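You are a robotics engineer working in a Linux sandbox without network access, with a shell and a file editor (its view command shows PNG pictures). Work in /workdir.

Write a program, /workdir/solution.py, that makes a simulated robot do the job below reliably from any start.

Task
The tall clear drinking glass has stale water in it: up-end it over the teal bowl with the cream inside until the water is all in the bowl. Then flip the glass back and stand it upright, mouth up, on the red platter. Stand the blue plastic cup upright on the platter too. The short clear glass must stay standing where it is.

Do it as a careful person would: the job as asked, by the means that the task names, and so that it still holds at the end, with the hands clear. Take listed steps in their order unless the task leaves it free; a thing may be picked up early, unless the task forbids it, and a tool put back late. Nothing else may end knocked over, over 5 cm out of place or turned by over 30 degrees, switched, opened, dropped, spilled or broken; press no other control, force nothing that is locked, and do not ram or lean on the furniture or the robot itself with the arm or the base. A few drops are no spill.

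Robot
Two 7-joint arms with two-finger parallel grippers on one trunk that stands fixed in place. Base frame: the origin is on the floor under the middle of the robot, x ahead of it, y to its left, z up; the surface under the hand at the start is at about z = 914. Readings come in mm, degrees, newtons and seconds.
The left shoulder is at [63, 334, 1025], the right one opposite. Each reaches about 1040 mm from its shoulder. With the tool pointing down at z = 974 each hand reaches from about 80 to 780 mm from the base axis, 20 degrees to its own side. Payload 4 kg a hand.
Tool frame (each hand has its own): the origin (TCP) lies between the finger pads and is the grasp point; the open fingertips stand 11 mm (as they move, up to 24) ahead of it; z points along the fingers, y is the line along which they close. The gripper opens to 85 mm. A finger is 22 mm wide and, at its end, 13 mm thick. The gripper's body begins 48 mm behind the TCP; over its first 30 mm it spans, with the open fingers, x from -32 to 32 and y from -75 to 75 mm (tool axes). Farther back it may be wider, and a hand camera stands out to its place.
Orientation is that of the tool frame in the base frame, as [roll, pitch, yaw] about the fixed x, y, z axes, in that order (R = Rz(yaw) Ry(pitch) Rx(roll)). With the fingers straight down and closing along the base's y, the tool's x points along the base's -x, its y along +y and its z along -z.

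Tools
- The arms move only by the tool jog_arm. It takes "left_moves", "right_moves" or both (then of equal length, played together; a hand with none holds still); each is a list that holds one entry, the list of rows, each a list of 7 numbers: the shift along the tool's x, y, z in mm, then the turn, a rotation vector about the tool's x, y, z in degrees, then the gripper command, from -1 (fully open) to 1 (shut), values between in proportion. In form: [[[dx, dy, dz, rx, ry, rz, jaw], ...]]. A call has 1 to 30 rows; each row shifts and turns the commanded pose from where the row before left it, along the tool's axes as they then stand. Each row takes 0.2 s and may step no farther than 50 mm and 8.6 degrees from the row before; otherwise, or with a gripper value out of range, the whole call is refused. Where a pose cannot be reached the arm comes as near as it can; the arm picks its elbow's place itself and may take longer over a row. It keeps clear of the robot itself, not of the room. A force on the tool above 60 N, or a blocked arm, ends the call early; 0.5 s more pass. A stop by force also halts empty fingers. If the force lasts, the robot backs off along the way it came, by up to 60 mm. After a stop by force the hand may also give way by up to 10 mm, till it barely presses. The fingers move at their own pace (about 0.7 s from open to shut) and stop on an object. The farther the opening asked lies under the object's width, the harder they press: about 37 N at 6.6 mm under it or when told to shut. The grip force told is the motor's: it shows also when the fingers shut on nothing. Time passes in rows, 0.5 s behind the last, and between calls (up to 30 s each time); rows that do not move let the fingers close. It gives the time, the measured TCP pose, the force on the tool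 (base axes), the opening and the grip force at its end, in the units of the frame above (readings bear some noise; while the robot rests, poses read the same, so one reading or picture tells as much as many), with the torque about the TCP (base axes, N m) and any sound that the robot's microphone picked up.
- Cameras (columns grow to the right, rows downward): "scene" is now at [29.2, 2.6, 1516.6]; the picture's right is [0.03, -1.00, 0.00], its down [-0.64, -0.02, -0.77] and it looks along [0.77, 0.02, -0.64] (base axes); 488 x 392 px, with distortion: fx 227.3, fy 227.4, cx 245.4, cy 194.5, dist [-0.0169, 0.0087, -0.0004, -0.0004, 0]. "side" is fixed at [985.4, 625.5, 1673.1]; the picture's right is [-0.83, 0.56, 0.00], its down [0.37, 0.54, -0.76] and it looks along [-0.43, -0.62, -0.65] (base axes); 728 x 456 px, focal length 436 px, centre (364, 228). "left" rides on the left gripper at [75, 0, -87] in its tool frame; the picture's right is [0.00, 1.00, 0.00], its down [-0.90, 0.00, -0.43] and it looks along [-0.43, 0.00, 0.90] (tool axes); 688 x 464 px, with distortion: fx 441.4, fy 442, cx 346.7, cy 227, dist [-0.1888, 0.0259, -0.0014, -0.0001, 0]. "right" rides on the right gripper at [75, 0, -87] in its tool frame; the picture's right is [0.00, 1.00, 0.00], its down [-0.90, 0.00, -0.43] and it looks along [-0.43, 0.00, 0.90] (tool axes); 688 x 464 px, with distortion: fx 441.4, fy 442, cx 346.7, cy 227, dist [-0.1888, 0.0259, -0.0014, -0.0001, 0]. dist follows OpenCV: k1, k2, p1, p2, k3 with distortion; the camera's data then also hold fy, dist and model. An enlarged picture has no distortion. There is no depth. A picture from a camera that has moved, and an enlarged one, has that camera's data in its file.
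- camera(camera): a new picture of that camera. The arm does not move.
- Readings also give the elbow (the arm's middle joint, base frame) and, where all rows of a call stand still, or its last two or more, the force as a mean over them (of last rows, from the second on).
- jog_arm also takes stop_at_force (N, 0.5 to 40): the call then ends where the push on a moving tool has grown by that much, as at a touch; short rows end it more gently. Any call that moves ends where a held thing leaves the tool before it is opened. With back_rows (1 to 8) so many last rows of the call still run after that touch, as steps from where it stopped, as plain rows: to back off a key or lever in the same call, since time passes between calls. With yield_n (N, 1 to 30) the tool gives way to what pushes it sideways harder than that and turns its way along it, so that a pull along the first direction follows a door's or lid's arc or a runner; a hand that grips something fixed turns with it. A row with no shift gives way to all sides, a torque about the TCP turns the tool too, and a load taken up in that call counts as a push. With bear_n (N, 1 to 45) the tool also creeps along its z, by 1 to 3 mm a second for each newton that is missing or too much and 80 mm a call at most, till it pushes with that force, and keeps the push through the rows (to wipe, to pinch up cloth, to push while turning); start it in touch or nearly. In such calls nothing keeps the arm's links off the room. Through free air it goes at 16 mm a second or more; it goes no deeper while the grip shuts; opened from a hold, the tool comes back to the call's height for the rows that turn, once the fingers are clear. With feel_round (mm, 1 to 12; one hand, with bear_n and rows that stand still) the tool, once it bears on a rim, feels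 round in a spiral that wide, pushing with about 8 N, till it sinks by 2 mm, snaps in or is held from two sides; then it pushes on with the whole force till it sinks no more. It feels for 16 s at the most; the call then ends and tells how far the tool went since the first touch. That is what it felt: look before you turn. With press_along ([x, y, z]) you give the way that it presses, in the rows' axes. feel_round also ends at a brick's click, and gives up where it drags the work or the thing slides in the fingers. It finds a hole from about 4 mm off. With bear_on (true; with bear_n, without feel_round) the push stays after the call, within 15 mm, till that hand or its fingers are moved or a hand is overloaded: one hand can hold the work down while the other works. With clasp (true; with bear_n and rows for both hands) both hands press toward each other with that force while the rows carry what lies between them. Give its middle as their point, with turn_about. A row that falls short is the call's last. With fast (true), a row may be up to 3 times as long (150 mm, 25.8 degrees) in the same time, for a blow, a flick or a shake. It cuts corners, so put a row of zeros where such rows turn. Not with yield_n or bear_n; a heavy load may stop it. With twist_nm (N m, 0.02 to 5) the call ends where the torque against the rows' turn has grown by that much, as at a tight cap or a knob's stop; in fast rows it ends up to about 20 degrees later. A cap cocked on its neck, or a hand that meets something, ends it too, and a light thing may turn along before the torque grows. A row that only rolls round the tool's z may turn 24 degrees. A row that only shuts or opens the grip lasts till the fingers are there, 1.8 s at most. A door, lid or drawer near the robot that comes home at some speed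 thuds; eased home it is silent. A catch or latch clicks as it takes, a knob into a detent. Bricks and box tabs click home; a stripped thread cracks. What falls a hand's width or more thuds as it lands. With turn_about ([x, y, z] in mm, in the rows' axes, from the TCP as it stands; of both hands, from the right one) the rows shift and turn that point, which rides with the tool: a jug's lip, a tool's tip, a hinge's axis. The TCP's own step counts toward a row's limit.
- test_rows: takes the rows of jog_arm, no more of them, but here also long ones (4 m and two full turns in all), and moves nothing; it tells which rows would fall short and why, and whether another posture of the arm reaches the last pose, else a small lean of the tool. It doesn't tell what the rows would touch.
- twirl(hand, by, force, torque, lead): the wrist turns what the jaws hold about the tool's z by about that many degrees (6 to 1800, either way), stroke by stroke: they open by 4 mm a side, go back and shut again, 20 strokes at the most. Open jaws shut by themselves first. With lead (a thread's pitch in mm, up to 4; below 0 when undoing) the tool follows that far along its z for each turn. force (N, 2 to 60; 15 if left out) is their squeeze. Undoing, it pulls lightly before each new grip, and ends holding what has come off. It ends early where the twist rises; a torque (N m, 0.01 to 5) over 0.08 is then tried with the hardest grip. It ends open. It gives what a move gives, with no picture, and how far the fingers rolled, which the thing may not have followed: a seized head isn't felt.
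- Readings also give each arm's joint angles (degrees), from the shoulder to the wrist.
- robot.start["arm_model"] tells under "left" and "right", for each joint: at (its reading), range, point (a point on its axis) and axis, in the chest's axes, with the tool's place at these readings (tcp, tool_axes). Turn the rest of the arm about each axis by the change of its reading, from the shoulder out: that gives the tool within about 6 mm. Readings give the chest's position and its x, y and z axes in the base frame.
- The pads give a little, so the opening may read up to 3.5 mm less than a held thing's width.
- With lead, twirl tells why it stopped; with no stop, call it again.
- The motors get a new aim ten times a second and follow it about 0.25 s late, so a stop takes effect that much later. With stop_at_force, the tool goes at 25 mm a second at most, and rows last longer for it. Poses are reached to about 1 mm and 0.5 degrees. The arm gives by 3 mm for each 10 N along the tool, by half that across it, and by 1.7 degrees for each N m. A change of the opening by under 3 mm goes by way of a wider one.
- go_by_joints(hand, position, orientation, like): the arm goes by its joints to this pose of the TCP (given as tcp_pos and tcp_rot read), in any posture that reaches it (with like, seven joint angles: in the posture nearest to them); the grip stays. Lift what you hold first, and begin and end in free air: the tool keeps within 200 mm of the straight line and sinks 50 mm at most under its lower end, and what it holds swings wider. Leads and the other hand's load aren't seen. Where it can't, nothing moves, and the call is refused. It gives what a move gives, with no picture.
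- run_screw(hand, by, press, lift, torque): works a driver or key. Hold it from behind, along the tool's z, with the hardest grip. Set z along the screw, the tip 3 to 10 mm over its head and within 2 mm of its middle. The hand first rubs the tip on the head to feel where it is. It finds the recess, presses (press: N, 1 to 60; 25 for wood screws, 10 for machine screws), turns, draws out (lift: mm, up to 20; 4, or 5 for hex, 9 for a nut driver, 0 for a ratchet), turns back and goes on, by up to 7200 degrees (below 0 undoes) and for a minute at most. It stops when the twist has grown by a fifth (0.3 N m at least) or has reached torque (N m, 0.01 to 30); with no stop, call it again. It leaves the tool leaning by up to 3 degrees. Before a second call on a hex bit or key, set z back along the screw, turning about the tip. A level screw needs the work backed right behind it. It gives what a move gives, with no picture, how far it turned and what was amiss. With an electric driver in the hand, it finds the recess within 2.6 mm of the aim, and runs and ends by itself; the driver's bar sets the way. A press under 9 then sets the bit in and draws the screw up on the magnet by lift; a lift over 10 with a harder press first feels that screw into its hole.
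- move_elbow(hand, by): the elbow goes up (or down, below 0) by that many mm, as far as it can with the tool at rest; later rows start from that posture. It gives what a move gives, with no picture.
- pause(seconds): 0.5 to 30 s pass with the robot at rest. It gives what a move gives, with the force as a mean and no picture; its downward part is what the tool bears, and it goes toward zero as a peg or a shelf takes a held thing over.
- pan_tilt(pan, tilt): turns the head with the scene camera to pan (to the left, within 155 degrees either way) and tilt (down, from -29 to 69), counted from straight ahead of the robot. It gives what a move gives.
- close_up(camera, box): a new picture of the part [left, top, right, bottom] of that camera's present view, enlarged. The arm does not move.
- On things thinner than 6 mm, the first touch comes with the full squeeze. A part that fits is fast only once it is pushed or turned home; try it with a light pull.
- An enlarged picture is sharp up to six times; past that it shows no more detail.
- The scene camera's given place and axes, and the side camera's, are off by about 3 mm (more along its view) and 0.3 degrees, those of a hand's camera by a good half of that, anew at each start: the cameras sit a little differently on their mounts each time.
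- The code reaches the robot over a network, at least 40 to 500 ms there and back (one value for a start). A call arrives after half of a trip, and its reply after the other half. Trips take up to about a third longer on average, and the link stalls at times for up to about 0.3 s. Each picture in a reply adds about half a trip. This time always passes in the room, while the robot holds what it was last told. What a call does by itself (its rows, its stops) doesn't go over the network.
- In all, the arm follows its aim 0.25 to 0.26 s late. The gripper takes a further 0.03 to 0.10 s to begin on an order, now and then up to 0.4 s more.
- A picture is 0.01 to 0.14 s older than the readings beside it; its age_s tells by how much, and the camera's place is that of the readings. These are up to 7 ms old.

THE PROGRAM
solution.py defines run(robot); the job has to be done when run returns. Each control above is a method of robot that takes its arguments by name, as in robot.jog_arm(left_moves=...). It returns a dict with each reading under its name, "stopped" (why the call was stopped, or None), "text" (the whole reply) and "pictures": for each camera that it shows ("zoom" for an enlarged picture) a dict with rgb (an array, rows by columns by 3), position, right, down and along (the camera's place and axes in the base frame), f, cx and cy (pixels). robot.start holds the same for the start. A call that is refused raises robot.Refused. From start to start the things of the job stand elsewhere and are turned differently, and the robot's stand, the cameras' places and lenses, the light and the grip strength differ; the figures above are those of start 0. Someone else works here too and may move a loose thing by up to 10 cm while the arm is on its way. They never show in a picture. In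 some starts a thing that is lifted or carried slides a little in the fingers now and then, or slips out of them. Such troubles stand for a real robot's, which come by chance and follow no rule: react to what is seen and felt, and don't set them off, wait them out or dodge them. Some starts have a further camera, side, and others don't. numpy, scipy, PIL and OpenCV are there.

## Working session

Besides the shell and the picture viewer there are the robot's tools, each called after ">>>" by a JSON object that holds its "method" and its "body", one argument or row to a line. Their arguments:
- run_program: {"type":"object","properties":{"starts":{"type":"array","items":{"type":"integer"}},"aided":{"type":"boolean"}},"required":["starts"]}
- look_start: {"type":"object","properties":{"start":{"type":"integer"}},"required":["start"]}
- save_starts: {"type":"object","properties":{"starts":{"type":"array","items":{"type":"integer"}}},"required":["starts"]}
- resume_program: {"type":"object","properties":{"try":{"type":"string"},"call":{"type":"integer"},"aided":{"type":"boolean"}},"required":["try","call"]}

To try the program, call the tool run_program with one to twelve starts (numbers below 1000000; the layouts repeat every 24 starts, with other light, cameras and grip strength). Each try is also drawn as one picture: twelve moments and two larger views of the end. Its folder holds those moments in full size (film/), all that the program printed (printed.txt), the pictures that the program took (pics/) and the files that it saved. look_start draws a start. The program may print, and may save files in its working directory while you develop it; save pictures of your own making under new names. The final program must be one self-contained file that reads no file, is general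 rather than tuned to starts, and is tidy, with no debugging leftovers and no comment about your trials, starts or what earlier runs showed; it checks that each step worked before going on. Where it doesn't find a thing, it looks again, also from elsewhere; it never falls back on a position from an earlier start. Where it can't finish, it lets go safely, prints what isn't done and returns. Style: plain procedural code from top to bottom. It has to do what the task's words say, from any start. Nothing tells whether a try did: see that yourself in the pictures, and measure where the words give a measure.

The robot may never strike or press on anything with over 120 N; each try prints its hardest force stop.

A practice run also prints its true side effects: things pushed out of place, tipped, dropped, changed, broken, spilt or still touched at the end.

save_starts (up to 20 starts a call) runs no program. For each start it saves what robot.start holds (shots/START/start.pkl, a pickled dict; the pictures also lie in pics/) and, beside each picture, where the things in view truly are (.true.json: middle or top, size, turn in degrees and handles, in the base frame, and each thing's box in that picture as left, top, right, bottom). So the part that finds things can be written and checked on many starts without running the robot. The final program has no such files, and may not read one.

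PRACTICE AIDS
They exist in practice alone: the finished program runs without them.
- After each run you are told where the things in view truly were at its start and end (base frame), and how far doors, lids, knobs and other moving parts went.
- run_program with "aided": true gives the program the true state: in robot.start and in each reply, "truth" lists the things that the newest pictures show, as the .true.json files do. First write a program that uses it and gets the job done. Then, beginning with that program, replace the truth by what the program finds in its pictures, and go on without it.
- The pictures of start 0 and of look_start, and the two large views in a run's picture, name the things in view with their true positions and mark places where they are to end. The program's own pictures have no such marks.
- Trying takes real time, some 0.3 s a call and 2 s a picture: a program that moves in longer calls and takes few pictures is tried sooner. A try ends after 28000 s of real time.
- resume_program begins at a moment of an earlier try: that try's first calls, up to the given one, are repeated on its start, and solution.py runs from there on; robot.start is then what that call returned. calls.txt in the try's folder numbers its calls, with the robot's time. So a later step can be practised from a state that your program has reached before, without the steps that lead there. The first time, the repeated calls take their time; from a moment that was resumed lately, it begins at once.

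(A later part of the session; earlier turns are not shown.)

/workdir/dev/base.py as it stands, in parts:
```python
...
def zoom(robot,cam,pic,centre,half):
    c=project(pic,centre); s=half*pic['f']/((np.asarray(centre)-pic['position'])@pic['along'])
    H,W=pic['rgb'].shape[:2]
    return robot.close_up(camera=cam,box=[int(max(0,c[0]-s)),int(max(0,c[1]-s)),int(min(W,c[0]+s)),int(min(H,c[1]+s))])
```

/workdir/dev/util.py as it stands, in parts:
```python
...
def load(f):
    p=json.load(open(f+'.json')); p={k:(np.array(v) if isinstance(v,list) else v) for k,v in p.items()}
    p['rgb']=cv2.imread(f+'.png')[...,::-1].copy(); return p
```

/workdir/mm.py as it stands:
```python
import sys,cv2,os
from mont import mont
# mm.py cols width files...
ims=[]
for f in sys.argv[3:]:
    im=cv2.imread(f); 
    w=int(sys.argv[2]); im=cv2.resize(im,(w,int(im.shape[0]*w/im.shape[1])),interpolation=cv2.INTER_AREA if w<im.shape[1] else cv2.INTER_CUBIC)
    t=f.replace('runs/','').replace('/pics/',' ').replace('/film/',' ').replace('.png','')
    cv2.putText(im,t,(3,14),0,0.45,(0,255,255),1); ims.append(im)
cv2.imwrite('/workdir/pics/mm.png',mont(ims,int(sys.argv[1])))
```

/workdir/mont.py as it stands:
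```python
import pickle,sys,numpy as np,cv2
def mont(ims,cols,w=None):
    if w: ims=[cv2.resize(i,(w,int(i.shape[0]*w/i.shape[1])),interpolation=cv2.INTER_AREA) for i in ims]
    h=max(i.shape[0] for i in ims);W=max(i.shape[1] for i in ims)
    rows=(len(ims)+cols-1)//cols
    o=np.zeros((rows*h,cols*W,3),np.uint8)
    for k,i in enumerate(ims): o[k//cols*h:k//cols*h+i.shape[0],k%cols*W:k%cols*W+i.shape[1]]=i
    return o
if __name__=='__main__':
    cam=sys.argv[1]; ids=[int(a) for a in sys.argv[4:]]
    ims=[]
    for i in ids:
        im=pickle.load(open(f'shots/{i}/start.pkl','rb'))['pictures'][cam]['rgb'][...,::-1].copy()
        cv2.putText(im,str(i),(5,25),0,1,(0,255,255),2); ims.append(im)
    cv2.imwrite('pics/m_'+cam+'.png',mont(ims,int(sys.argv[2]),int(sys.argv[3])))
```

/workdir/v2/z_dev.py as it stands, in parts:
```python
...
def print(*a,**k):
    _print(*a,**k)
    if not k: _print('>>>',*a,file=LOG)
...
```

View /workdir/runs/041_start604/film.png

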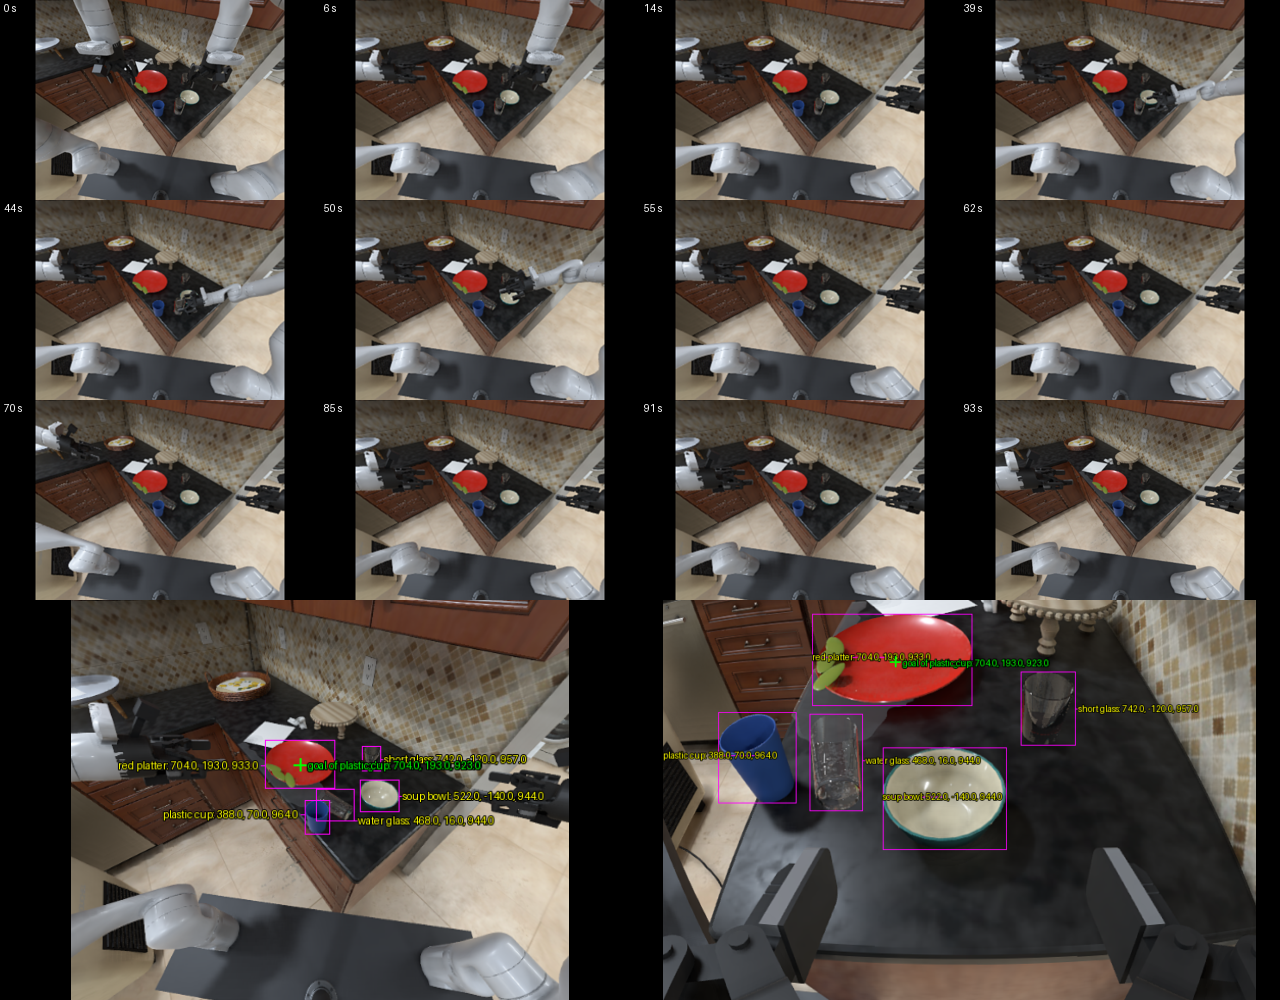

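```bash
cd /workdir; sed -n 296,364p solution.py; for r in 600 603; do echo == $r; cat runs/041_start$r/printed.txt; cut -c1-100 runs/041_start$r/calls.txt | head -32 | tr '\n' ';'; echo; done; cat v2/z_dev.py; cat st.sh
```

```text
    for part in np.array_split(rows, int(np.ceil(len(rows) / 30))):
        job["now"] = job["robot"].jog_arm(right_moves=[part.tolist()], **options)
        if job["now"]["stopped"]:
            break
    return job["now"]["stopped"]


def move(job, poses, step=25.0, turn=5.0):
    """Move the right hand through the poses and check that it got there."""
    stopped = jog(job, rows_through(job, poses, step, turn))
    rest = rows_through(job, poses[-1:])[0]
    if stopped or np.linalg.norm(rest[:3]) > 6 or np.linalg.norm(rest[3:6]) > 3:
        raise Setback(stopped or "the hand fell short of its aim")


def in_reach(job, poses):
    """Whether the arm can follow these poses from where it is."""
    return "every row is in reach" in job["robot"].test_rows(right_moves=[rows_through(job, poses).tolist()])["text"]


def set_jaw(job, jaw):
    job["jaw"] = jaw
    jog(job, np.array([[0, 0, 0, 0, 0, 0, jaw]] * 3))


def is_gripping(job):
    """Whether the fingers are shut on something as wide as a glass or cup."""
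    return job["jaw"] == SHUT and 50 < job["now"]["right_opening"] < 79


def swing(job, hand, pose, posture):
    """Take an empty hand by its joints to a pose in free air."""
    angles = Rotation.from_matrix(axes_of(pose)).as_euler("xyz", degrees=True)
    job["now"] = job["robot"].go_by_joints(hand=hand, position=pose[:3].tolist(), orientation=angles.tolist(),
                                           like=[float(angle) for angle in posture])
    if job["now"]["stopped"]:
        raise Setback(job["now"]["stopped"])


# ---------------------------------------------------------------- planning

def held_points(job):
    """Three rings on the held thing, in the tool frame. The first lies below its foot, as room for a slide."""
    hold = job["hold"]
    foot = np.array([[hold["ahead"], 0, -hold["height"]]])
    rings = on_wall(job["held"], foot, np.radians(np.arange(0, 360, 45)), np.array([[-0.2], [0.4], [1.0]]))
    return rings @ axes_of([0, 0, 0, 0, hold["pitch"], 0])


def clearance(job, poses, without=()):
    """Least gap at each pose between the hand, with what it holds, and the room and the other things."""
    axes = np.swapaxes(axes_of(poses), -1, -2)
    balls = poses[..., None, :3] + HAND[:, :3] @ axes
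    gaps = [balls[..., 2] - COUNTER - HAND[:, 3]]
    gaps += [np.linalg.norm(np.maximum(corner - balls @ WALL_AXES, 0), axis=-1) - HAND[:, 3] for corner in KEEP_OUT]
    for name, at in job["at"].items():
        parts = [(balls, HAND[:, 3])] if name not in without else []
        if job["held"] and name != "platter":
            parts.append((poses[..., None, :3] + held_points(job).reshape(-1, 3) @ axes, 3))
        for points, radius in parts:
            foot, rim, height = SHAPE[name]
            off, top = apart(points, at), at[2] + height
            if name == "platter":
                top = np.interp(off + radius, PLATTER_OVAL * np.array([foot, rim]), [PLATTER_FLOOR, top])
            gaps.append(np.hypot(np.maximum(off - rim, 0), np.maximum(points[..., 2] - top, 0)) - radius)
    return np.concatenate(gaps, -1).min(-1)


def filled_in(job, paths):
== 600
Setback: stopped in row 15 (right hand): the held thing left the tool; the commanded pose is now the measured one
Done: the water is in the bowl, and the glass and the cup stand on the platter.
1 5.3 s go_by_joints;2 8.1 s go_by_joints;3 11.8 s go_by_joints;4 11.8 s close_up;5 11.9 s close_up;6 12.1 s close_up;7 19.0 s test_rows;8 21.2 s jog_arm;9 21.2 s close_up;10 21.3 s close_up;11 21.4 s close_up;12 25.1 s jog_arm;13 25.2 s close_up;14 27.4 s jog_arm;15 27.4 s close_up;16 29.3 s jog_arm;17 32.8 s jog_arm;18 34.3 s jog_arm;19 34.4 s test_rows;20 37.5 s jog_arm;21 39.3 s jog_arm;22 39.3 s close_up;23 39.4 s close_up;24 39.5 s close_up;25 43.2 s test_rows;26 45.3 s jog_arm;27 45.4 s close_up;28 45.5 s close_up;29 45.6 s close_up;30 49.0 s jog_arm;31 49.1 s close_up;32 51.7 s jog_arm;
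== 603
Setback: stopped in row 18 (right hand): the held thing left the tool; the commanded pose is now the measured one
Done: the water is in the bowl, and the glass and the cup stand on the platter.
1 5.7 s go_by_joints;2 8.6 s go_by_joints;3 12.9 s go_by_joints;4 13.1 s close_up;5 13.4 s close_up;6 13.7 s close_up;7 20.3 s test_rows;8 23.3 s jog_arm;9 23.5 s close_up;10 23.8 s close_up;11 24.1 s close_up;12 27.8 s jog_arm;13 27.9 s close_up;14 30.6 s jog_arm;15 30.8 s close_up;16 32.9 s jog_arm;17 37.2 s jog_arm;18 38.7 s jog_arm;19 38.8 s test_rows;20 42.7 s jog_arm;21 44.8 s jog_arm;22 45.0 s close_up;23 45.3 s close_up;24 45.6 s close_up;25 51.3 s test_rows;26 54.3 s jog_arm;27 54.5 s close_up;28 54.8 s close_up;29 55.1 s close_up;30 58.8 s jog_arm;31 59.0 s close_up;32 61.7 s jog_arm;


# ================================================================ development logging
import sys, pickle, time
np.set_printoptions(precision=1, suppress=True, linewidth=220)
DEBUG=[]; META=[]; TR={}; JOB={}
NAMES={'water glass':'glass','plastic cup':'cup','short glass':'short glass','soup bowl':'bowl','red platter':'platter'}
LOG=open('log.txt','w',buffering=1)
def say(*a): print(*a,file=LOG)
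def note(r):
    job=JOB.get('job')
    for t in r.get('truth',[]):
        if t['name'] not in NAMES:
            continue
        n=NAMES[t['name']]; old=TR.get(n); TR[n]=t
        if job and n==job['held']:
            if 'right_tcp_pos' in r:
                p,R=tool({'now':r}); loc=R.T@(t['centre']-p); last=JOB.get('loc')
                if last is None or np.linalg.norm(loc-last)>3: say('      HELD' if last is None else '      SLID',n,loc,'tilt',t.get('tilt'),'z',t['foot_top_z'][0]); JOB['loc']=loc
        elif old and (np.linalg.norm(np.array(old['centre'])-t['centre'])>2.5 or abs(old.get('tilt',0)-t.get('tilt',0))>2): say('      MOVED',n,old['centre'],'->',t['centre'],'tilt',t.get('tilt'))
    if job and not job['held']: JOB['loc']=None
class Spy:
    def __init__(s,r): s.r=r; s.start=r.start; s.Refused=r.Refused; s.n=0; note(r.start)
    def __getattr__(s,k):
        def call(**kw):
            f=sys._getframe(1); names=[]
            while f and f.f_code.co_name!='_run' and f.f_code.co_name!='run':
                if 'job' in f.f_locals: JOB['job']=f.f_locals['job']
                names.append(f.f_code.co_name); f=f.f_back
            who='<'.join(n for n in names if n not in('jog','move','take_view','<listcomp>','errand','choose') and not n.startswith('w_'))
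            s.n+=1
            try: r=getattr(s.r,k)(**kw)
            except Exception as e: say(s.n,who,k,'REFUSED',e); raise
            if k=='test_rows':
                if 'every row' not in r['text']: say(s.n,who,'TEST',r['text'][22:130])
            elif k=='close_up':
                note(r); META.append(dict(tag=who,cam=kw['camera'],zoom=True,now={a:b for a,b in JOB['job']['now'].items() if a not in('pictures','text','arm_model','truth')},truth=dict(TR),held=JOB['job']['held'],hold=JOB['job']['hold'],at=dict(JOB['job']['at'])))
                pickle.dump((META,None),open('meta.pkl','wb'))
            else:
                extra=[l[:150] for l in r['text'].split('\n') if not l.startswith(('t:','left_','right_','chest','head','stops so','hardest')) and 'joints allow' not in l and l.strip()]
                say(s.n,f"{r['t']:.0f}s",who,pose_now({'now':r}).round().astype(int),'q',np.round(r['right_joint angles']).astype(int),f"F{np.linalg.norm(r['right_contact_force']):.0f} o{r['right_opening']:.1f} g{r['right_grip_force']:.0f}",'e',np.round(r['right_elbow']).astype(int),*extra); note(r)
            return r
        return call
_locate,_hold,_run,_print=locate,measure_hold,run,print
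def w_locate(job,name,views):
    r0=_locate(job,name,views); r=None if r0[0] is None else r0; d=DEBUG[-1]; t=TR.get(name)
    e=apart(r[0],np.array(t['centre'])) if r and t else 0
    if r is None or len(views)==1 or e>max(6,1.5*r[1]) or d[1]<0.45 or d[2]>0.75*d[1]:
        say('      see',name,'NONE' if r is None else f'{r[0][:2]} err {e:.1f} said {r[1]:.1f}',f'support {d[1]:.2f} second {d[2]:.2f}',np.round(d[3],2).tolist(),'BAD' if r and e>max(8,2*r[1]) else '')
    return r0
def w_hold(job,name):
    r=_hold(job,name); say('      hold',r and {k:float(v) for k,v in r.items()},f'{DEBUG[-1][1]:.2f}'); return r
locate,measure_hold=w_locate,w_hold
def print(*a,**k):
    _print(*a,**k)
    if not k: _print('>>>',*a,file=LOG)
def run(robot): _run(Spy(robot))
#!/bin/bash
# usage: st.sh RUN  -> short digest
for d in $(ls -d runs/$1_start* | sort -t t -k3 -n); do echo "== $d $(tail -1 $d/log.txt | cut -c1-40)"; grep -E ">>> Setback|MOVED|SLID|BAD|TEST|REFUSED|hold None|stopped" $d/log.txt | grep -v "changed by as much" | sed 's/^ *//; s/q \[[^]]*\]//' | cut -c1-${2:-130} | head -${3:-14}; done
```

```bash
cd /workdir; ls runs/041_start604/pics/*zoom.png | head -12; python3 mm.py 2 600 runs/041_start604/film/04_44s.png runs/041_start604/film/05_50s.png runs/041_start604/pics/017_zoom.png runs/041_start604/pics/019_zoom.png
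```

```text
runs/041_start604/pics/006_zoom.png
runs/041_start604/pics/007_zoom.png
runs/041_start604/pics/008_zoom.png
runs/041_start604/pics/012_zoom.png
runs/041_start604/pics/013_zoom.png
runs/041_start604/pics/014_zoom.png
runs/041_start604/pics/017_zoom.png
runs/041_start604/pics/019_zoom.png
runs/041_start604/pics/029_zoom.png
runs/041_start604/pics/030_zoom.png
runs/041_start604/pics/031_zoom.png
runs/041_start604/pics/032_zoom.png
```

View /workdir/pics/mm.png

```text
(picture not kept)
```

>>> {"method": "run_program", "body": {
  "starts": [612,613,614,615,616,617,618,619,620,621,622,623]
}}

```text
start 612: the program ran to its end; ended at 153 s after 89 calls; force stops 0; side effects: none; picture: runs/042_start612/film.png
truly, at the start (base frame, mm): water glass middle [488.0, -64.0, 974.0], turned -135.0 degrees; soup bowl middle [647.0, -194.0, 944.0], turned 136.0 degrees; red platter middle [792.0, 170.0, 933.0], turned -135.0 degrees; plastic cup middle [705.0, -73.0, 964.0], turned 58.0 degrees; short glass middle [813.0, -120.0, 957.0], turned -135.0 degrees
truly, at the end (base frame, mm): water glass middle [785.0, 222.0, 980.0], turned -142.0 degrees; soup bowl middle [647.0, -194.0, 944.0], turned 136.0 degrees; red platter middle [792.0, 170.0, 933.0], turned -135.0 degrees; plastic cup middle [784.0, 121.0, 970.0], turned 40.0 degrees; short glass middle [813.0, -120.0, 957.0], turned -135.0 degrees
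truly, parts that move: wide top drawer slides from 0 (shut) to 453 (open) mm: 0 at the start, 0 to 0 on the way, 0 at the end
Done: the water is in the bowl, and the glass and the cup stand on the platter.

start 613: the program ran to its end; ended at 156 s after 90 calls; force stops 0; side effects: none; picture: runs/042_start613/film.png
truly, at the start (base frame, mm): water glass middle [488.0, -64.0, 974.0], turned -135.0 degrees; soup bowl middle [651.0, -146.0, 944.0], turned -132.0 degrees; red platter middle [792.0, 170.0, 933.0], turned -135.0 degrees; plastic cup middle [533.0, 42.0, 964.0], turned -27.0 degrees; short glass middle [813.0, -120.0, 957.0], turned -135.0 degrees
truly, at the end (base frame, mm): water glass middle [840.0, 189.0, 980.0], turned -150.0 degrees; soup bowl middle [651.0, -146.0, 944.0], turned -132.0 degrees; red platter middle [792.0, 170.0, 933.0], turned -135.0 degrees; plastic cup middle [744.0, 154.0, 970.0], turned -47.0 degrees; short glass middle [813.0, -120.0, 957.0], turned -135.0 degrees
truly, parts that move: wide top drawer slides from 0 (shut) to 453 (open) mm: 0 at the start, 0 to 0 on the way, 0 at the end
Done: the water is in the bowl, and the glass and the cup stand on the platter.

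start 614: the program ran to its end; ended at 145 s after 89 calls; force stops 0; side effects: none; picture: runs/042_start614/film.png
truly, at the start (base frame, mm): water glass middle [417.0, -64.0, 974.0], turned -135.0 degrees; soup bowl middle [575.0, -53.0, 944.0], turned 135.0 degrees; red platter middle [721.0, 170.0, 933.0], turned -135.0 degrees; plastic cup middle [426.0, 70.0, 964.0], turned -75.0 degrees; short glass middle [742.0, -120.0, 957.0], turned -135.0 degrees
truly, at the end (base frame, mm): water glass middle [760.0, 203.0, 980.0], turned -144.0 degrees; soup bowl middle [575.0, -53.0, 944.0], turned 135.0 degrees; red platter middle [721.0, 170.0, 933.0], turned -135.0 degrees; plastic cup middle [684.0, 139.0, 970.0], turned -83.0 degrees; short glass middle [742.0, -120.0, 957.0], turned -135.0 degrees
truly, parts that move: wide top drawer slides from 0 (shut) to 453 (open) mm: 0 at the start, 0 to 0 on the way, 0 at the end
Done: the water is in the bowl, and the glass and the cup stand on the platter.

start 615: the program ran to its end; ended at 174 s after 89 calls; force stops 0; side effects: none; picture: runs/042_start615/film.png
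truly, at the start (base frame, mm): water glass middle [417.0, -64.0, 974.0], turned -135.0 degrees; soup bowl middle [557.0, -175.0, 944.0], turned 77.0 degrees; red platter middle [721.0, 170.0, 933.0], turned -135.0 degrees; plastic cup middle [495.0, -3.0, 964.0], turned 85.0 degrees; short glass middle [742.0, -120.0, 957.0], turned -135.0 degrees
truly, at the end (base frame, mm): water glass middle [759.0, 202.0, 980.0], turned -143.0 degrees; soup bowl middle [557.0, -175.0, 944.0], turned 77.0 degrees; red platter middle [721.0, 170.0, 933.0], turned -135.0 degrees; plastic cup middle [682.0, 138.0, 970.0], turned 70.0 degrees; short glass middle [742.0, -120.0, 957.0], turned -135.0 degrees
truly, parts that move: wide top drawer slides from 0 (shut) to 453 (open) mm: 0 at the start, 0 to 0 on the way, 0 at the end
Done: the water is in the bowl, and the glass and the cup stand on the platter.

start 616: the program ran to its end; ended at 149 s after 90 calls; force stops 0; side effects: none; picture: runs/042_start616/film.png
truly, at the start (base frame, mm): water glass middle [488.0, -64.0, 974.0], turned -135.0 degrees; soup bowl middle [638.0, -109.0, 944.0], turned -33.0 degrees; red platter middle [757.0, 205.0, 933.0], turned 137.0 degrees; plastic cup middle [522.0, 113.0, 964.0], turned 12.0 degrees; short glass middle [813.0, -120.0, 957.0], turned -135.0 degrees
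truly, at the end (base frame, mm): water glass middle [797.0, 235.0, 980.0], turned -142.0 degrees; soup bowl middle [638.0, -109.0, 944.0], turned -33.0 degrees; red platter middle [757.0, 205.0, 933.0], turned 137.0 degrees; plastic cup middle [714.0, 163.0, 970.0], turned -11.0 degrees; short glass middle [813.0, -120.0, 957.0], turned -135.0 degrees
truly, parts that move: wide top drawer slides from 0 (shut) to 453 (open) mm: 0 at the start, 0 to 0 on the way, 0 at the end
Done: the water is in the bowl, and the glass and the cup stand on the platter.

start 617: the program ran to its end; ended at 157 s after 107 calls; force stops 0; side effects: none; picture: runs/042_start617/film.png
truly, at the start (base frame, mm): water glass middle [488.0, -134.0, 974.0], turned -135.0 degrees; soup bowl middle [648.0, -163.0, 944.0], turned -64.0 degrees; red platter middle [792.0, 99.0, 933.0], turned -135.0 degrees; plastic cup middle [467.0, -33.0, 964.0], turned -40.0 degrees; short glass middle [813.0, -191.0, 957.0], turned -135.0 degrees
truly, at the end (base frame, mm): water glass middle [832.0, 133.0, 980.0], turned -150.0 degrees; soup bowl middle [648.0, -163.0, 944.0], turned -63.0 degrees; red platter middle [792.0, 99.0, 933.0], turned -135.0 degrees; plastic cup middle [755.0, 69.0, 970.0], turned -36.0 degrees; short glass middle [813.0, -191.0, 957.0], turned -135.0 degrees
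truly, parts that move: wide top drawer slides from 0 (shut) to 453 (open) mm: 0 at the start, 0 to 0 on the way, 0 at the end
Setback: the cup is no longer in front of the fingers
Done: the water is in the bowl, and the glass and the cup stand on the platter.

start 618: the program ran to its end; ended at 150 s after 89 calls; force stops 0; side effects: none; picture: runs/042_start618/film.png
truly, at the start (base frame, mm): water glass middle [453.0, -28.0, 974.0], turned -135.0 degrees; soup bowl middle [602.0, -78.0, 944.0], turned -141.0 degrees; red platter middle [724.0, 211.0, 933.0], turned -130.0 degrees; plastic cup middle [520.0, 70.0, 964.0], turned 167.0 degrees; short glass middle [778.0, -85.0, 957.0], turned -135.0 degrees
truly, at the end (base frame, mm): water glass middle [760.0, 246.0, 980.0], turned -143.0 degrees; soup bowl middle [602.0, -78.0, 944.0], turned -141.0 degrees; red platter middle [724.0, 211.0, 933.0], turned -130.0 degrees; plastic cup middle [684.0, 180.0, 970.0], turned 162.0 degrees; short glass middle [778.0, -85.0, 957.0], turned -135.0 degrees
truly, parts that move: wide top drawer slides from 0 (shut) to 453 (open) mm: 0 at the start, 0 to 0 on the way, 0 at the end
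Done: the water is in the bowl, and the glass and the cup stand on the platter.

start 619: the program ran to its end; ended at 145 s after 90 calls; force stops 0; side effects: none; picture: runs/042_start619/film.png
truly, at the start (base frame, mm): water glass middle [488.0, -64.0, 974.0], turned -135.0 degrees; soup bowl middle [670.0, -216.0, 944.0], turned 132.0 degrees; red platter middle [792.0, 170.0, 933.0], turned -135.0 degrees; plastic cup middle [642.0, -18.0, 964.0], turned 129.0 degrees; short glass middle [813.0, -120.0, 957.0], turned -135.0 degrees
truly, at the end (base frame, mm): water glass middle [840.0, 185.0, 980.0], turned -141.0 degrees; soup bowl middle [670.0, -216.0, 944.0], turned 132.0 degrees; red platter middle [792.0, 170.0, 933.0], turned -135.0 degrees; plastic cup middle [747.0, 153.0, 970.0], turned 119.0 degrees; short glass middle [813.0, -120.0, 957.0], turned -135.0 degrees
truly, parts that move: wide top drawer slides from 0 (shut) to 453 (open) mm: 0 at the start, 0 to 0 on the way, 0 at the end
Done: the water is in the bowl, and the glass and the cup stand on the platter.

start 620: the program ran to its end; ended at 169 s after 94 calls; force stops 0; side effects: none; picture: runs/042_start620/film.png
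truly, at the start (base frame, mm): water glass middle [453.0, -170.0, 974.0], turned -135.0 degrees; soup bowl middle [637.0, -308.0, 944.0], turned -88.0 degrees; red platter middle [733.0, 78.0, 933.0], turned -140.0 degrees; plastic cup middle [534.0, -66.0, 964.0], turned 170.0 degrees; short glass middle [778.0, -226.0, 957.0], turned -135.0 degrees
truly, at the end (base frame, mm): water glass middle [760.0, 121.0, 980.0], turned -142.0 degrees; soup bowl middle [637.0, -308.0, 944.0], turned -88.0 degrees; red platter middle [733.0, 78.0, 933.0], turned -140.0 degrees; plastic cup middle [709.0, 36.0, 970.0], turned 176.0 degrees; short glass middle [778.0, -226.0, 957.0], turned -135.0 degrees
truly, parts that move: wide top drawer slides from 0 (shut) to 453 (open) mm: 0 at the start, 0 to 0 on the way, 0 at the end
Done: the water is in the bowl, and the glass and the cup stand on the platter.

start 621: the program ran to its end; ended at 190 s after 94 calls; force stops 0; side effects: none; picture: runs/042_start621/film.png
truly, at the start (base frame, mm): water glass middle [523.0, -99.0, 974.0], turned -135.0 degrees; soup bowl middle [716.0, -230.0, 944.0], turned -138.0 degrees; red platter middle [771.0, 136.0, 933.0], turned 121.0 degrees; plastic cup middle [597.0, -41.0, 964.0], turned 140.0 degrees; short glass middle [849.0, -155.0, 957.0], turned -135.0 degrees
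truly, at the end (base frame, mm): water glass middle [778.0, 184.0, 980.0], turned -142.0 degrees; soup bowl middle [716.0, -230.0, 944.0], turned -138.0 degrees; red platter middle [771.0, 136.0, 933.0], turned 121.0 degrees; plastic cup middle [762.0, 88.0, 970.0], turned 118.0 degrees; short glass middle [849.0, -155.0, 957.0], turned -135.0 degrees
truly, parts that move: wide top drawer slides from 0 (shut) to 453 (open) mm: 0 at the start, 0 to 0 on the way, 0 at the end
Done: the water is in the bowl, and the glass and the cup stand on the platter.

start 622: the program ran to its end; ended at 172 s after 94 calls; force stops 0; side effects: none; picture: runs/042_start622/film.png
truly, at the start (base frame, mm): water glass middle [453.0, -99.0, 974.0], turned -135.0 degrees; soup bowl middle [591.0, -140.0, 944.0], turned 44.0 degrees; red platter middle [757.0, 134.0, 933.0], turned -135.0 degrees; plastic cup middle [525.0, -18.0, 964.0], turned -177.0 degrees; short glass middle [778.0, -155.0, 957.0], turned -135.0 degrees
truly, at the end (base frame, mm): water glass middle [780.0, 177.0, 980.0], turned -142.0 degrees; soup bowl middle [591.0, -140.0, 944.0], turned 44.0 degrees; red platter middle [757.0, 135.0, 933.0], turned -135.0 degrees; plastic cup middle [733.0, 92.0, 970.0], turned 175.0 degrees; short glass middle [778.0, -155.0, 957.0], turned -135.0 degrees
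truly, parts that move: wide top drawer slides from 0 (shut) to 453 (open) mm: 0 at the start, 0 to 0 on the way, 0 at the end
Done: the water is in the bowl, and the glass and the cup stand on the platter.

start 623: the program ran to its end; ended at 147 s after 89 calls; force stops 0; side effects: none; picture: runs/042_start623/film.png
truly, at the start (base frame, mm): water glass middle [417.0, -134.0, 974.0], turned -135.0 degrees; soup bowl middle [554.0, -177.0, 944.0], turned 134.0 degrees; red platter middle [721.0, 99.0, 933.0], turned -135.0 degrees; plastic cup middle [459.0, 35.0, 964.0], turned -51.0 degrees; short glass middle [742.0, -191.0, 957.0], turned -135.0 degrees
truly, at the end (base frame, mm): water glass middle [770.0, 116.0, 980.0], turned -151.0 degrees; soup bowl middle [554.0, -177.0, 944.0], turned 134.0 degrees; red platter middle [721.0, 99.0, 933.0], turned -135.0 degrees; plastic cup middle [674.0, 81.0, 970.0], turned -68.0 degrees; short glass middle [742.0, -191.0, 957.0], turned -135.0 degrees
truly, parts that move: wide top drawer slides from 0 (shut) to 453 (open) mm: 0 at the start, 0 to 0 on the way, 0 at the end
Done: the water is in the bowl, and the glass and the cup stand on the platter.
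```

```bash
cd /workdir; md5sum solution.py v2/solution_041.py; cat > v2/ends.py <<'EOF'
import sys, glob
from PIL import Image, ImageDraw
for run in sys.argv[1:]:
    dirs = sorted(glob.glob(f'runs/{run}_start*'))
    W, H = 480, 320
    sheet = Image.new('RGB', (3 * W, 4 * H))
    for i, d in enumerate(dirs):
        last = sorted(glob.glob(d + '/pics/*zoom.png'))[-2]
        im = Image.open(last).convert('RGB').resize((W, H))
        ImageDraw.Draw(im).text((4, 4), d[5:], fill=(255, 255, 0))
        sheet.paste(im, (i % 3 * W, i // 3 * H))
    sheet.save(f'pics/ends_{run}.png')
EOF
python3 v2/ends.py 041 042
```

```text
86cd12bcb754e1124f51cc7a00e28c34  solution.py
86cd12bcb754e1124f51cc7a00e28c34  v2/solution_041.py
```

View /workdir/pics/ends_042.png

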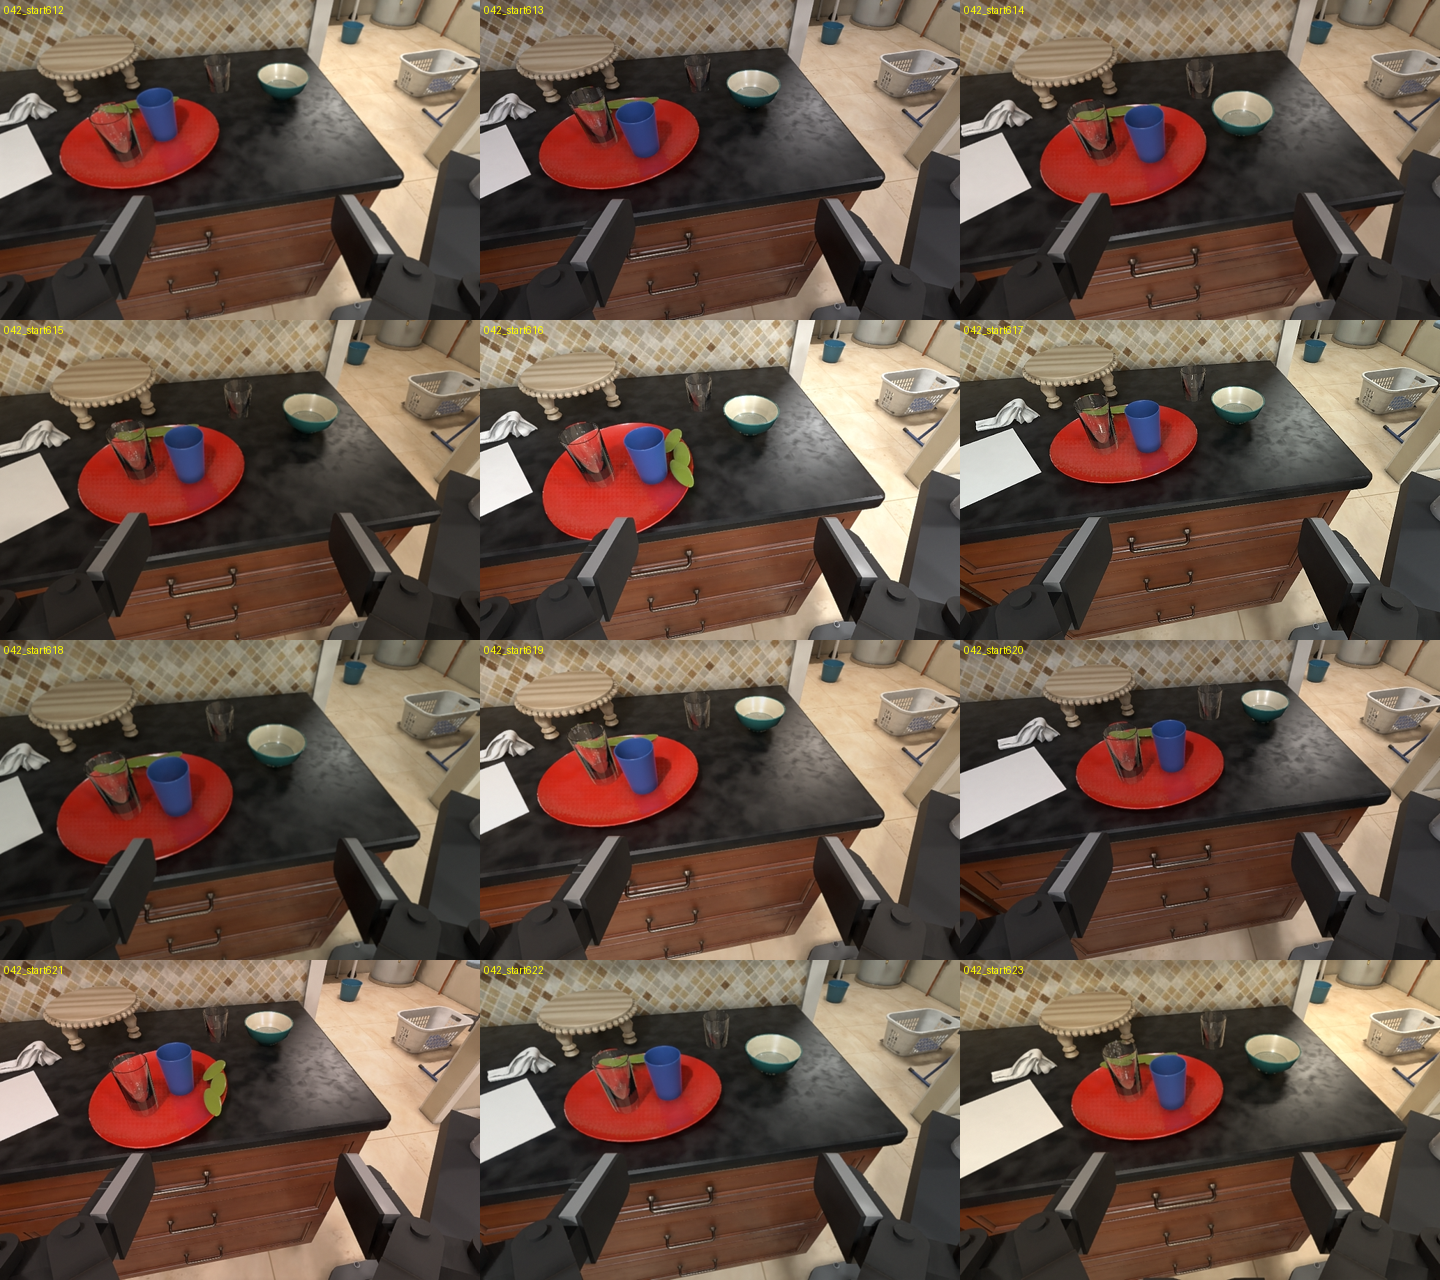

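View /workdir/pics/ends_041.png

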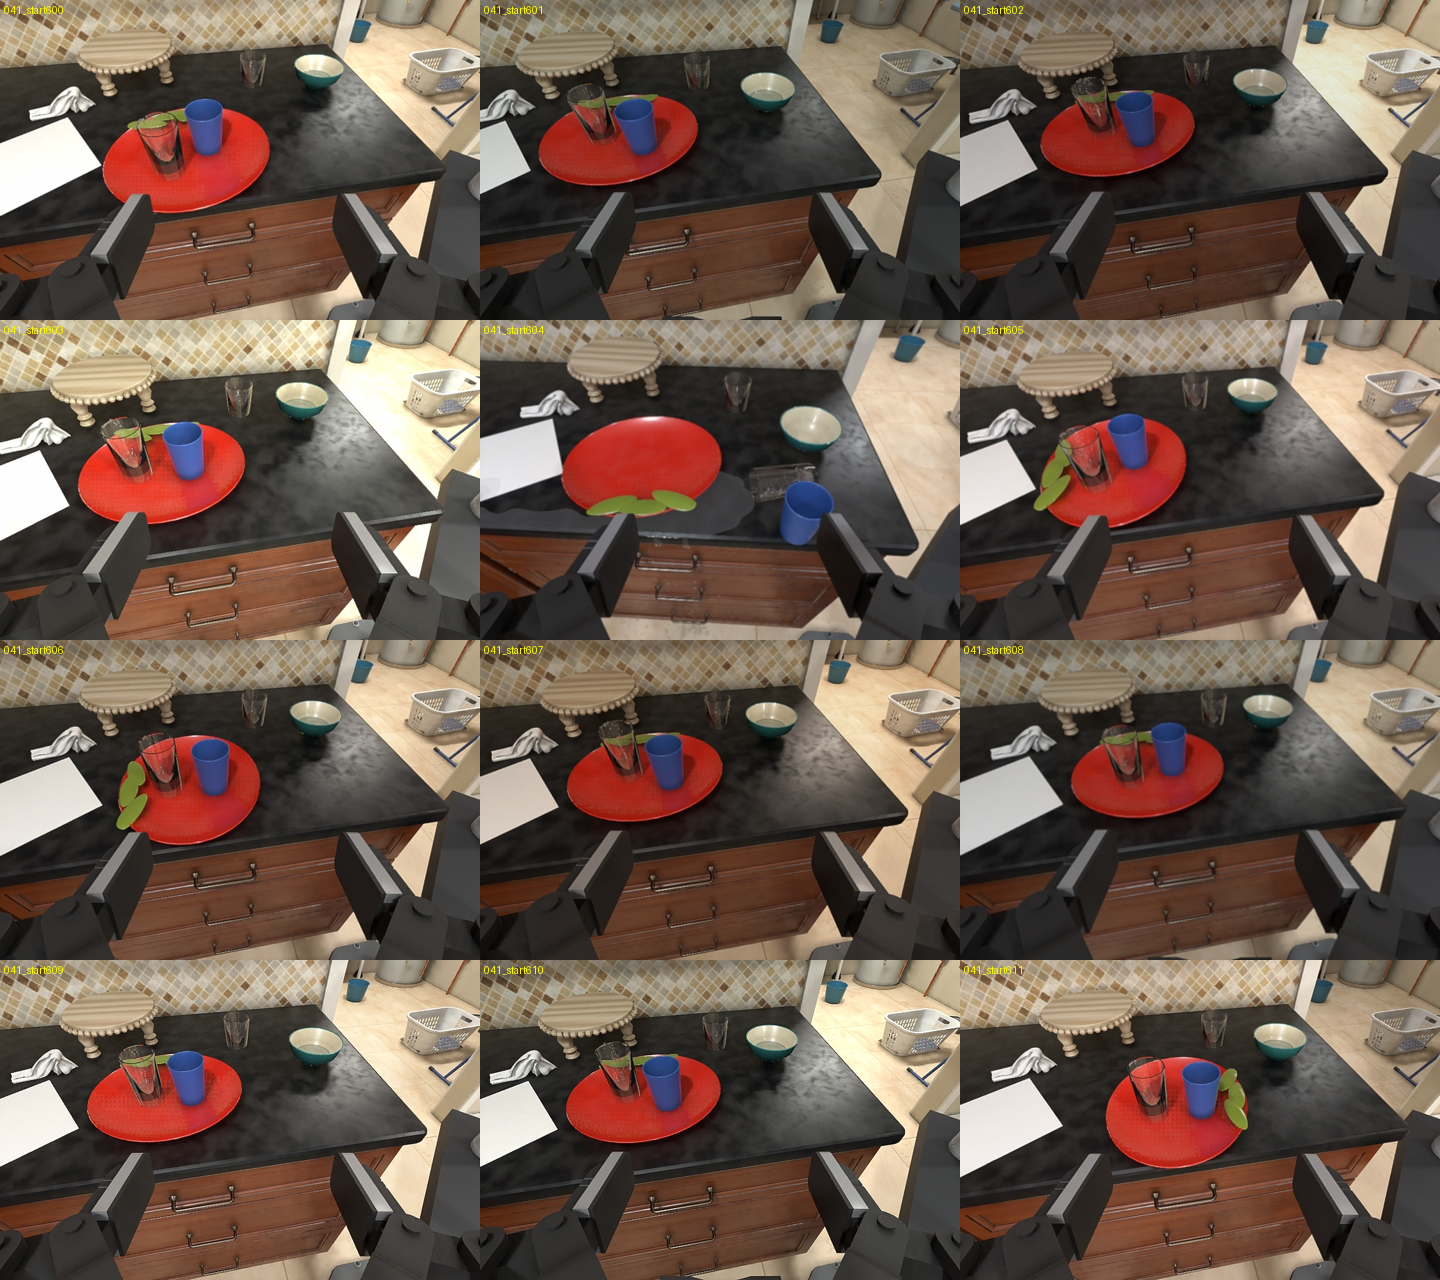

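```bash
cd /workdir; for d in runs/041_start* runs/042_start*; do echo "$d calls=$(wc -l < $d/calls.txt) $(cmp -s $d/solution.py solution.py && echo same) $(grep -c Setback $d/printed.txt) $(grep Setback $d/printed.txt | cut -c1-70)"; done
python3 - <<'EOF'
import glob, os, types, json, numpy as np
from PIL import Image
import importlib.util
spec = importlib.util.spec_from_file_location('s', 'solution.py'); s = importlib.util.module_from_spec(spec); spec.loader.exec_module(s)
for d in ['runs/042_start617', 'runs/041_start609']:
    print(d, [os.path.basename(p)[:3] for p in sorted(glob.glob(d + '/pics/*zoom.png'))])
EOF
python3 -m pyflakes solution.py 2>&1 | head -3; grep -nE "open\(|pickle|truth|start [0-9]|import os|import sys" solution.py; wc -l solution.py
```

```text
runs/041_start600 calls=112 same 1 Setback: stopped in row 15 (right hand): the held thing left the tool;
runs/041_start601 calls=90 same 0 
runs/041_start602 calls=89 same 0 
runs/041_start603 calls=107 same 1 Setback: stopped in row 18 (right hand): the held thing left the tool;
runs/041_start604 calls=44 same 1 Setback: stopped in row 19 (right hand): the held thing left the tool;
runs/041_start605 calls=89 same 0 
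runs/041_start606 calls=89 same 0 
runs/041_start607 calls=89 same 0 
runs/041_start608 calls=89 same 0 
runs/041_start609 calls=102 same 1 Setback: the cup is no longer in front of the fingers
runs/041_start610 calls=89 same 0 
runs/041_start611 calls=89 same 0 
runs/042_start612 calls=89 same 0 
runs/042_start613 calls=90 same 0 
runs/042_start614 calls=89 same 0 
runs/042_start615 calls=89 same 0 
runs/042_start616 calls=90 same 0 
runs/042_start617 calls=107 same 1 Setback: the cup is no longer in front of the fingers
runs/042_start618 calls=89 same 0 
runs/042_start619 calls=90 same 0 
runs/042_start620 calls=94 same 0 
runs/042_start621 calls=94 same 0 
runs/042_start622 calls=94 same 0 
runs/042_start623 calls=89 same 0 
runs/042_start617 ['006', '007', '008', '012', '013', '014', '017', '019', '023', '026', '027', '028', '031', '032', '033', '040', '044', '045', '046', '050', '051', '052', '056', '057', '058', '060', '061', '067', '068', '069', '075', '076', '077', '080', '082', '083', '085', '090', '091', '092', '096', '097', '098', '100', '102', '106', '110', '111', '112', '114', '115', '120', '121', '122', '127', '128', '129']
runs/041_start609 ['006', '007', '008', '012', '013', '014', '016', '019', '023', '026', '027', '028', '031', '032', '033', '040', '044', '045', '046', '050', '051', '053', '055', '056', '061', '062', '063', '069', '070', '071', '075', '076', '077', '079', '084', '085', '086', '090', '091', '092', '094', '096', '100', '104', '105', '106', '108', '109', '114', '115', '116', '121', '122', '123']
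python3.13: No module named pyflakes
680 solution.py
```

View /workdir/runs/042_start617/film.png

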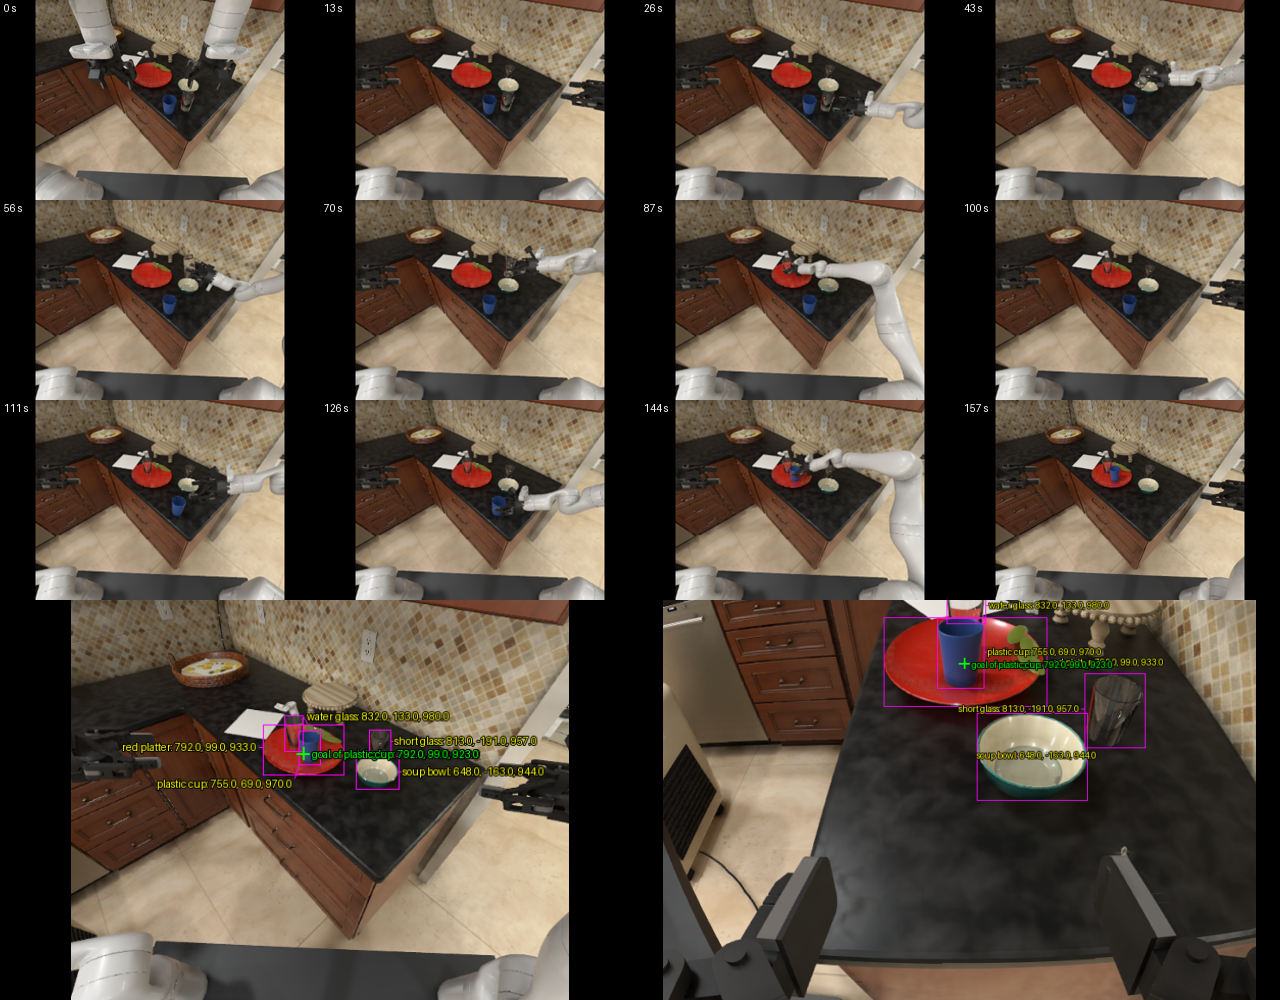

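```bash
cd /workdir; python3 - <<'EOF'
import glob, json
code = {'go_by_joints': 'G', 'close_up': 'c', 'test_rows': 'T', 'jog_arm': 'J', 'pause': 'P'}
for n in (623, 620, 621, 622):
    calls = [l.split()[3] for l in open(f'runs/042_start{n}/calls.txt')]
    print(n, ''.join(code[c] for c in calls))
from PIL import Image, ImageDraw
W, H = 260, 175
sheet = Image.new('RGB', (6 * W, 6 * H))
for r, n in enumerate((620, 621, 622)):
    calls = [l.split()[3] for l in open(f'runs/042_start{n}/calls.txt')]
    pics = sorted(glob.glob(f'runs/042_start{n}/pics/*zoom.png'))
    idx = [i for i, c in enumerate(calls) if c == 'close_up']
    keep = []
    for k, i in enumerate(idx):
        first = calls[i - 1] != 'close_up'
        pos = json.load(open(pics[k][:-4] + '.json'))
        p = pos.get('position') or pos.get('pos')
        if first and p[2] < 1500:
            keep.append((i + 1, pics[k]))
    keep = keep[1:]
    print(n, [k for k, _ in keep])
    for j, (i, p) in enumerate(keep[:12]):
        im = Image.open(p).convert('RGB').resize((W, H)); ImageDraw.Draw(im).text((3, 3), f'{n} call {i}', fill=(255, 255, 0))
        sheet.paste(im, (j % 6 * W, (2 * r + j // 6) * H))
sheet.save('pics/holds.png')
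EOF
```

```text
623 GGGcccTJcccJcJcJJcTJcccJcccJJJPcJJcccTJcccJccJJJcccJTJcccTJcccJcJcJJcTJcccJccJJJcccJTJccc
620 GGGcccTJcccJcJcJJcTJcccJcccJJJPcJJcccTJcccTJcccJccJJJcccJTJcccTJcccJcJcJJcTJcccJccJJJcccJTJccc
621 GGGcccTJcccJcJcJJcTJcccTJcccJcccJJJPcJJcccTJcccJccJJJcccJTJcccTJcccJcJcJJcTJcccJccJJJcccJTJccc
622 GGGcccTJcccJcJcJJcTJcccJcccJJJPcJJcccTJcccTJcccJccJJJcccJTJcccTJcccJcJcJJcTJcccJccJJJcccJTJccc
620 [15, 18, 21, 25, 32, 35, 40, 45, 69, 71, 74, 77]
621 [15, 18, 21, 26, 30, 37, 40, 45, 69, 71, 74, 77]
622 [15, 18, 21, 25, 32, 35, 40, 45, 69, 71, 74, 77]
```

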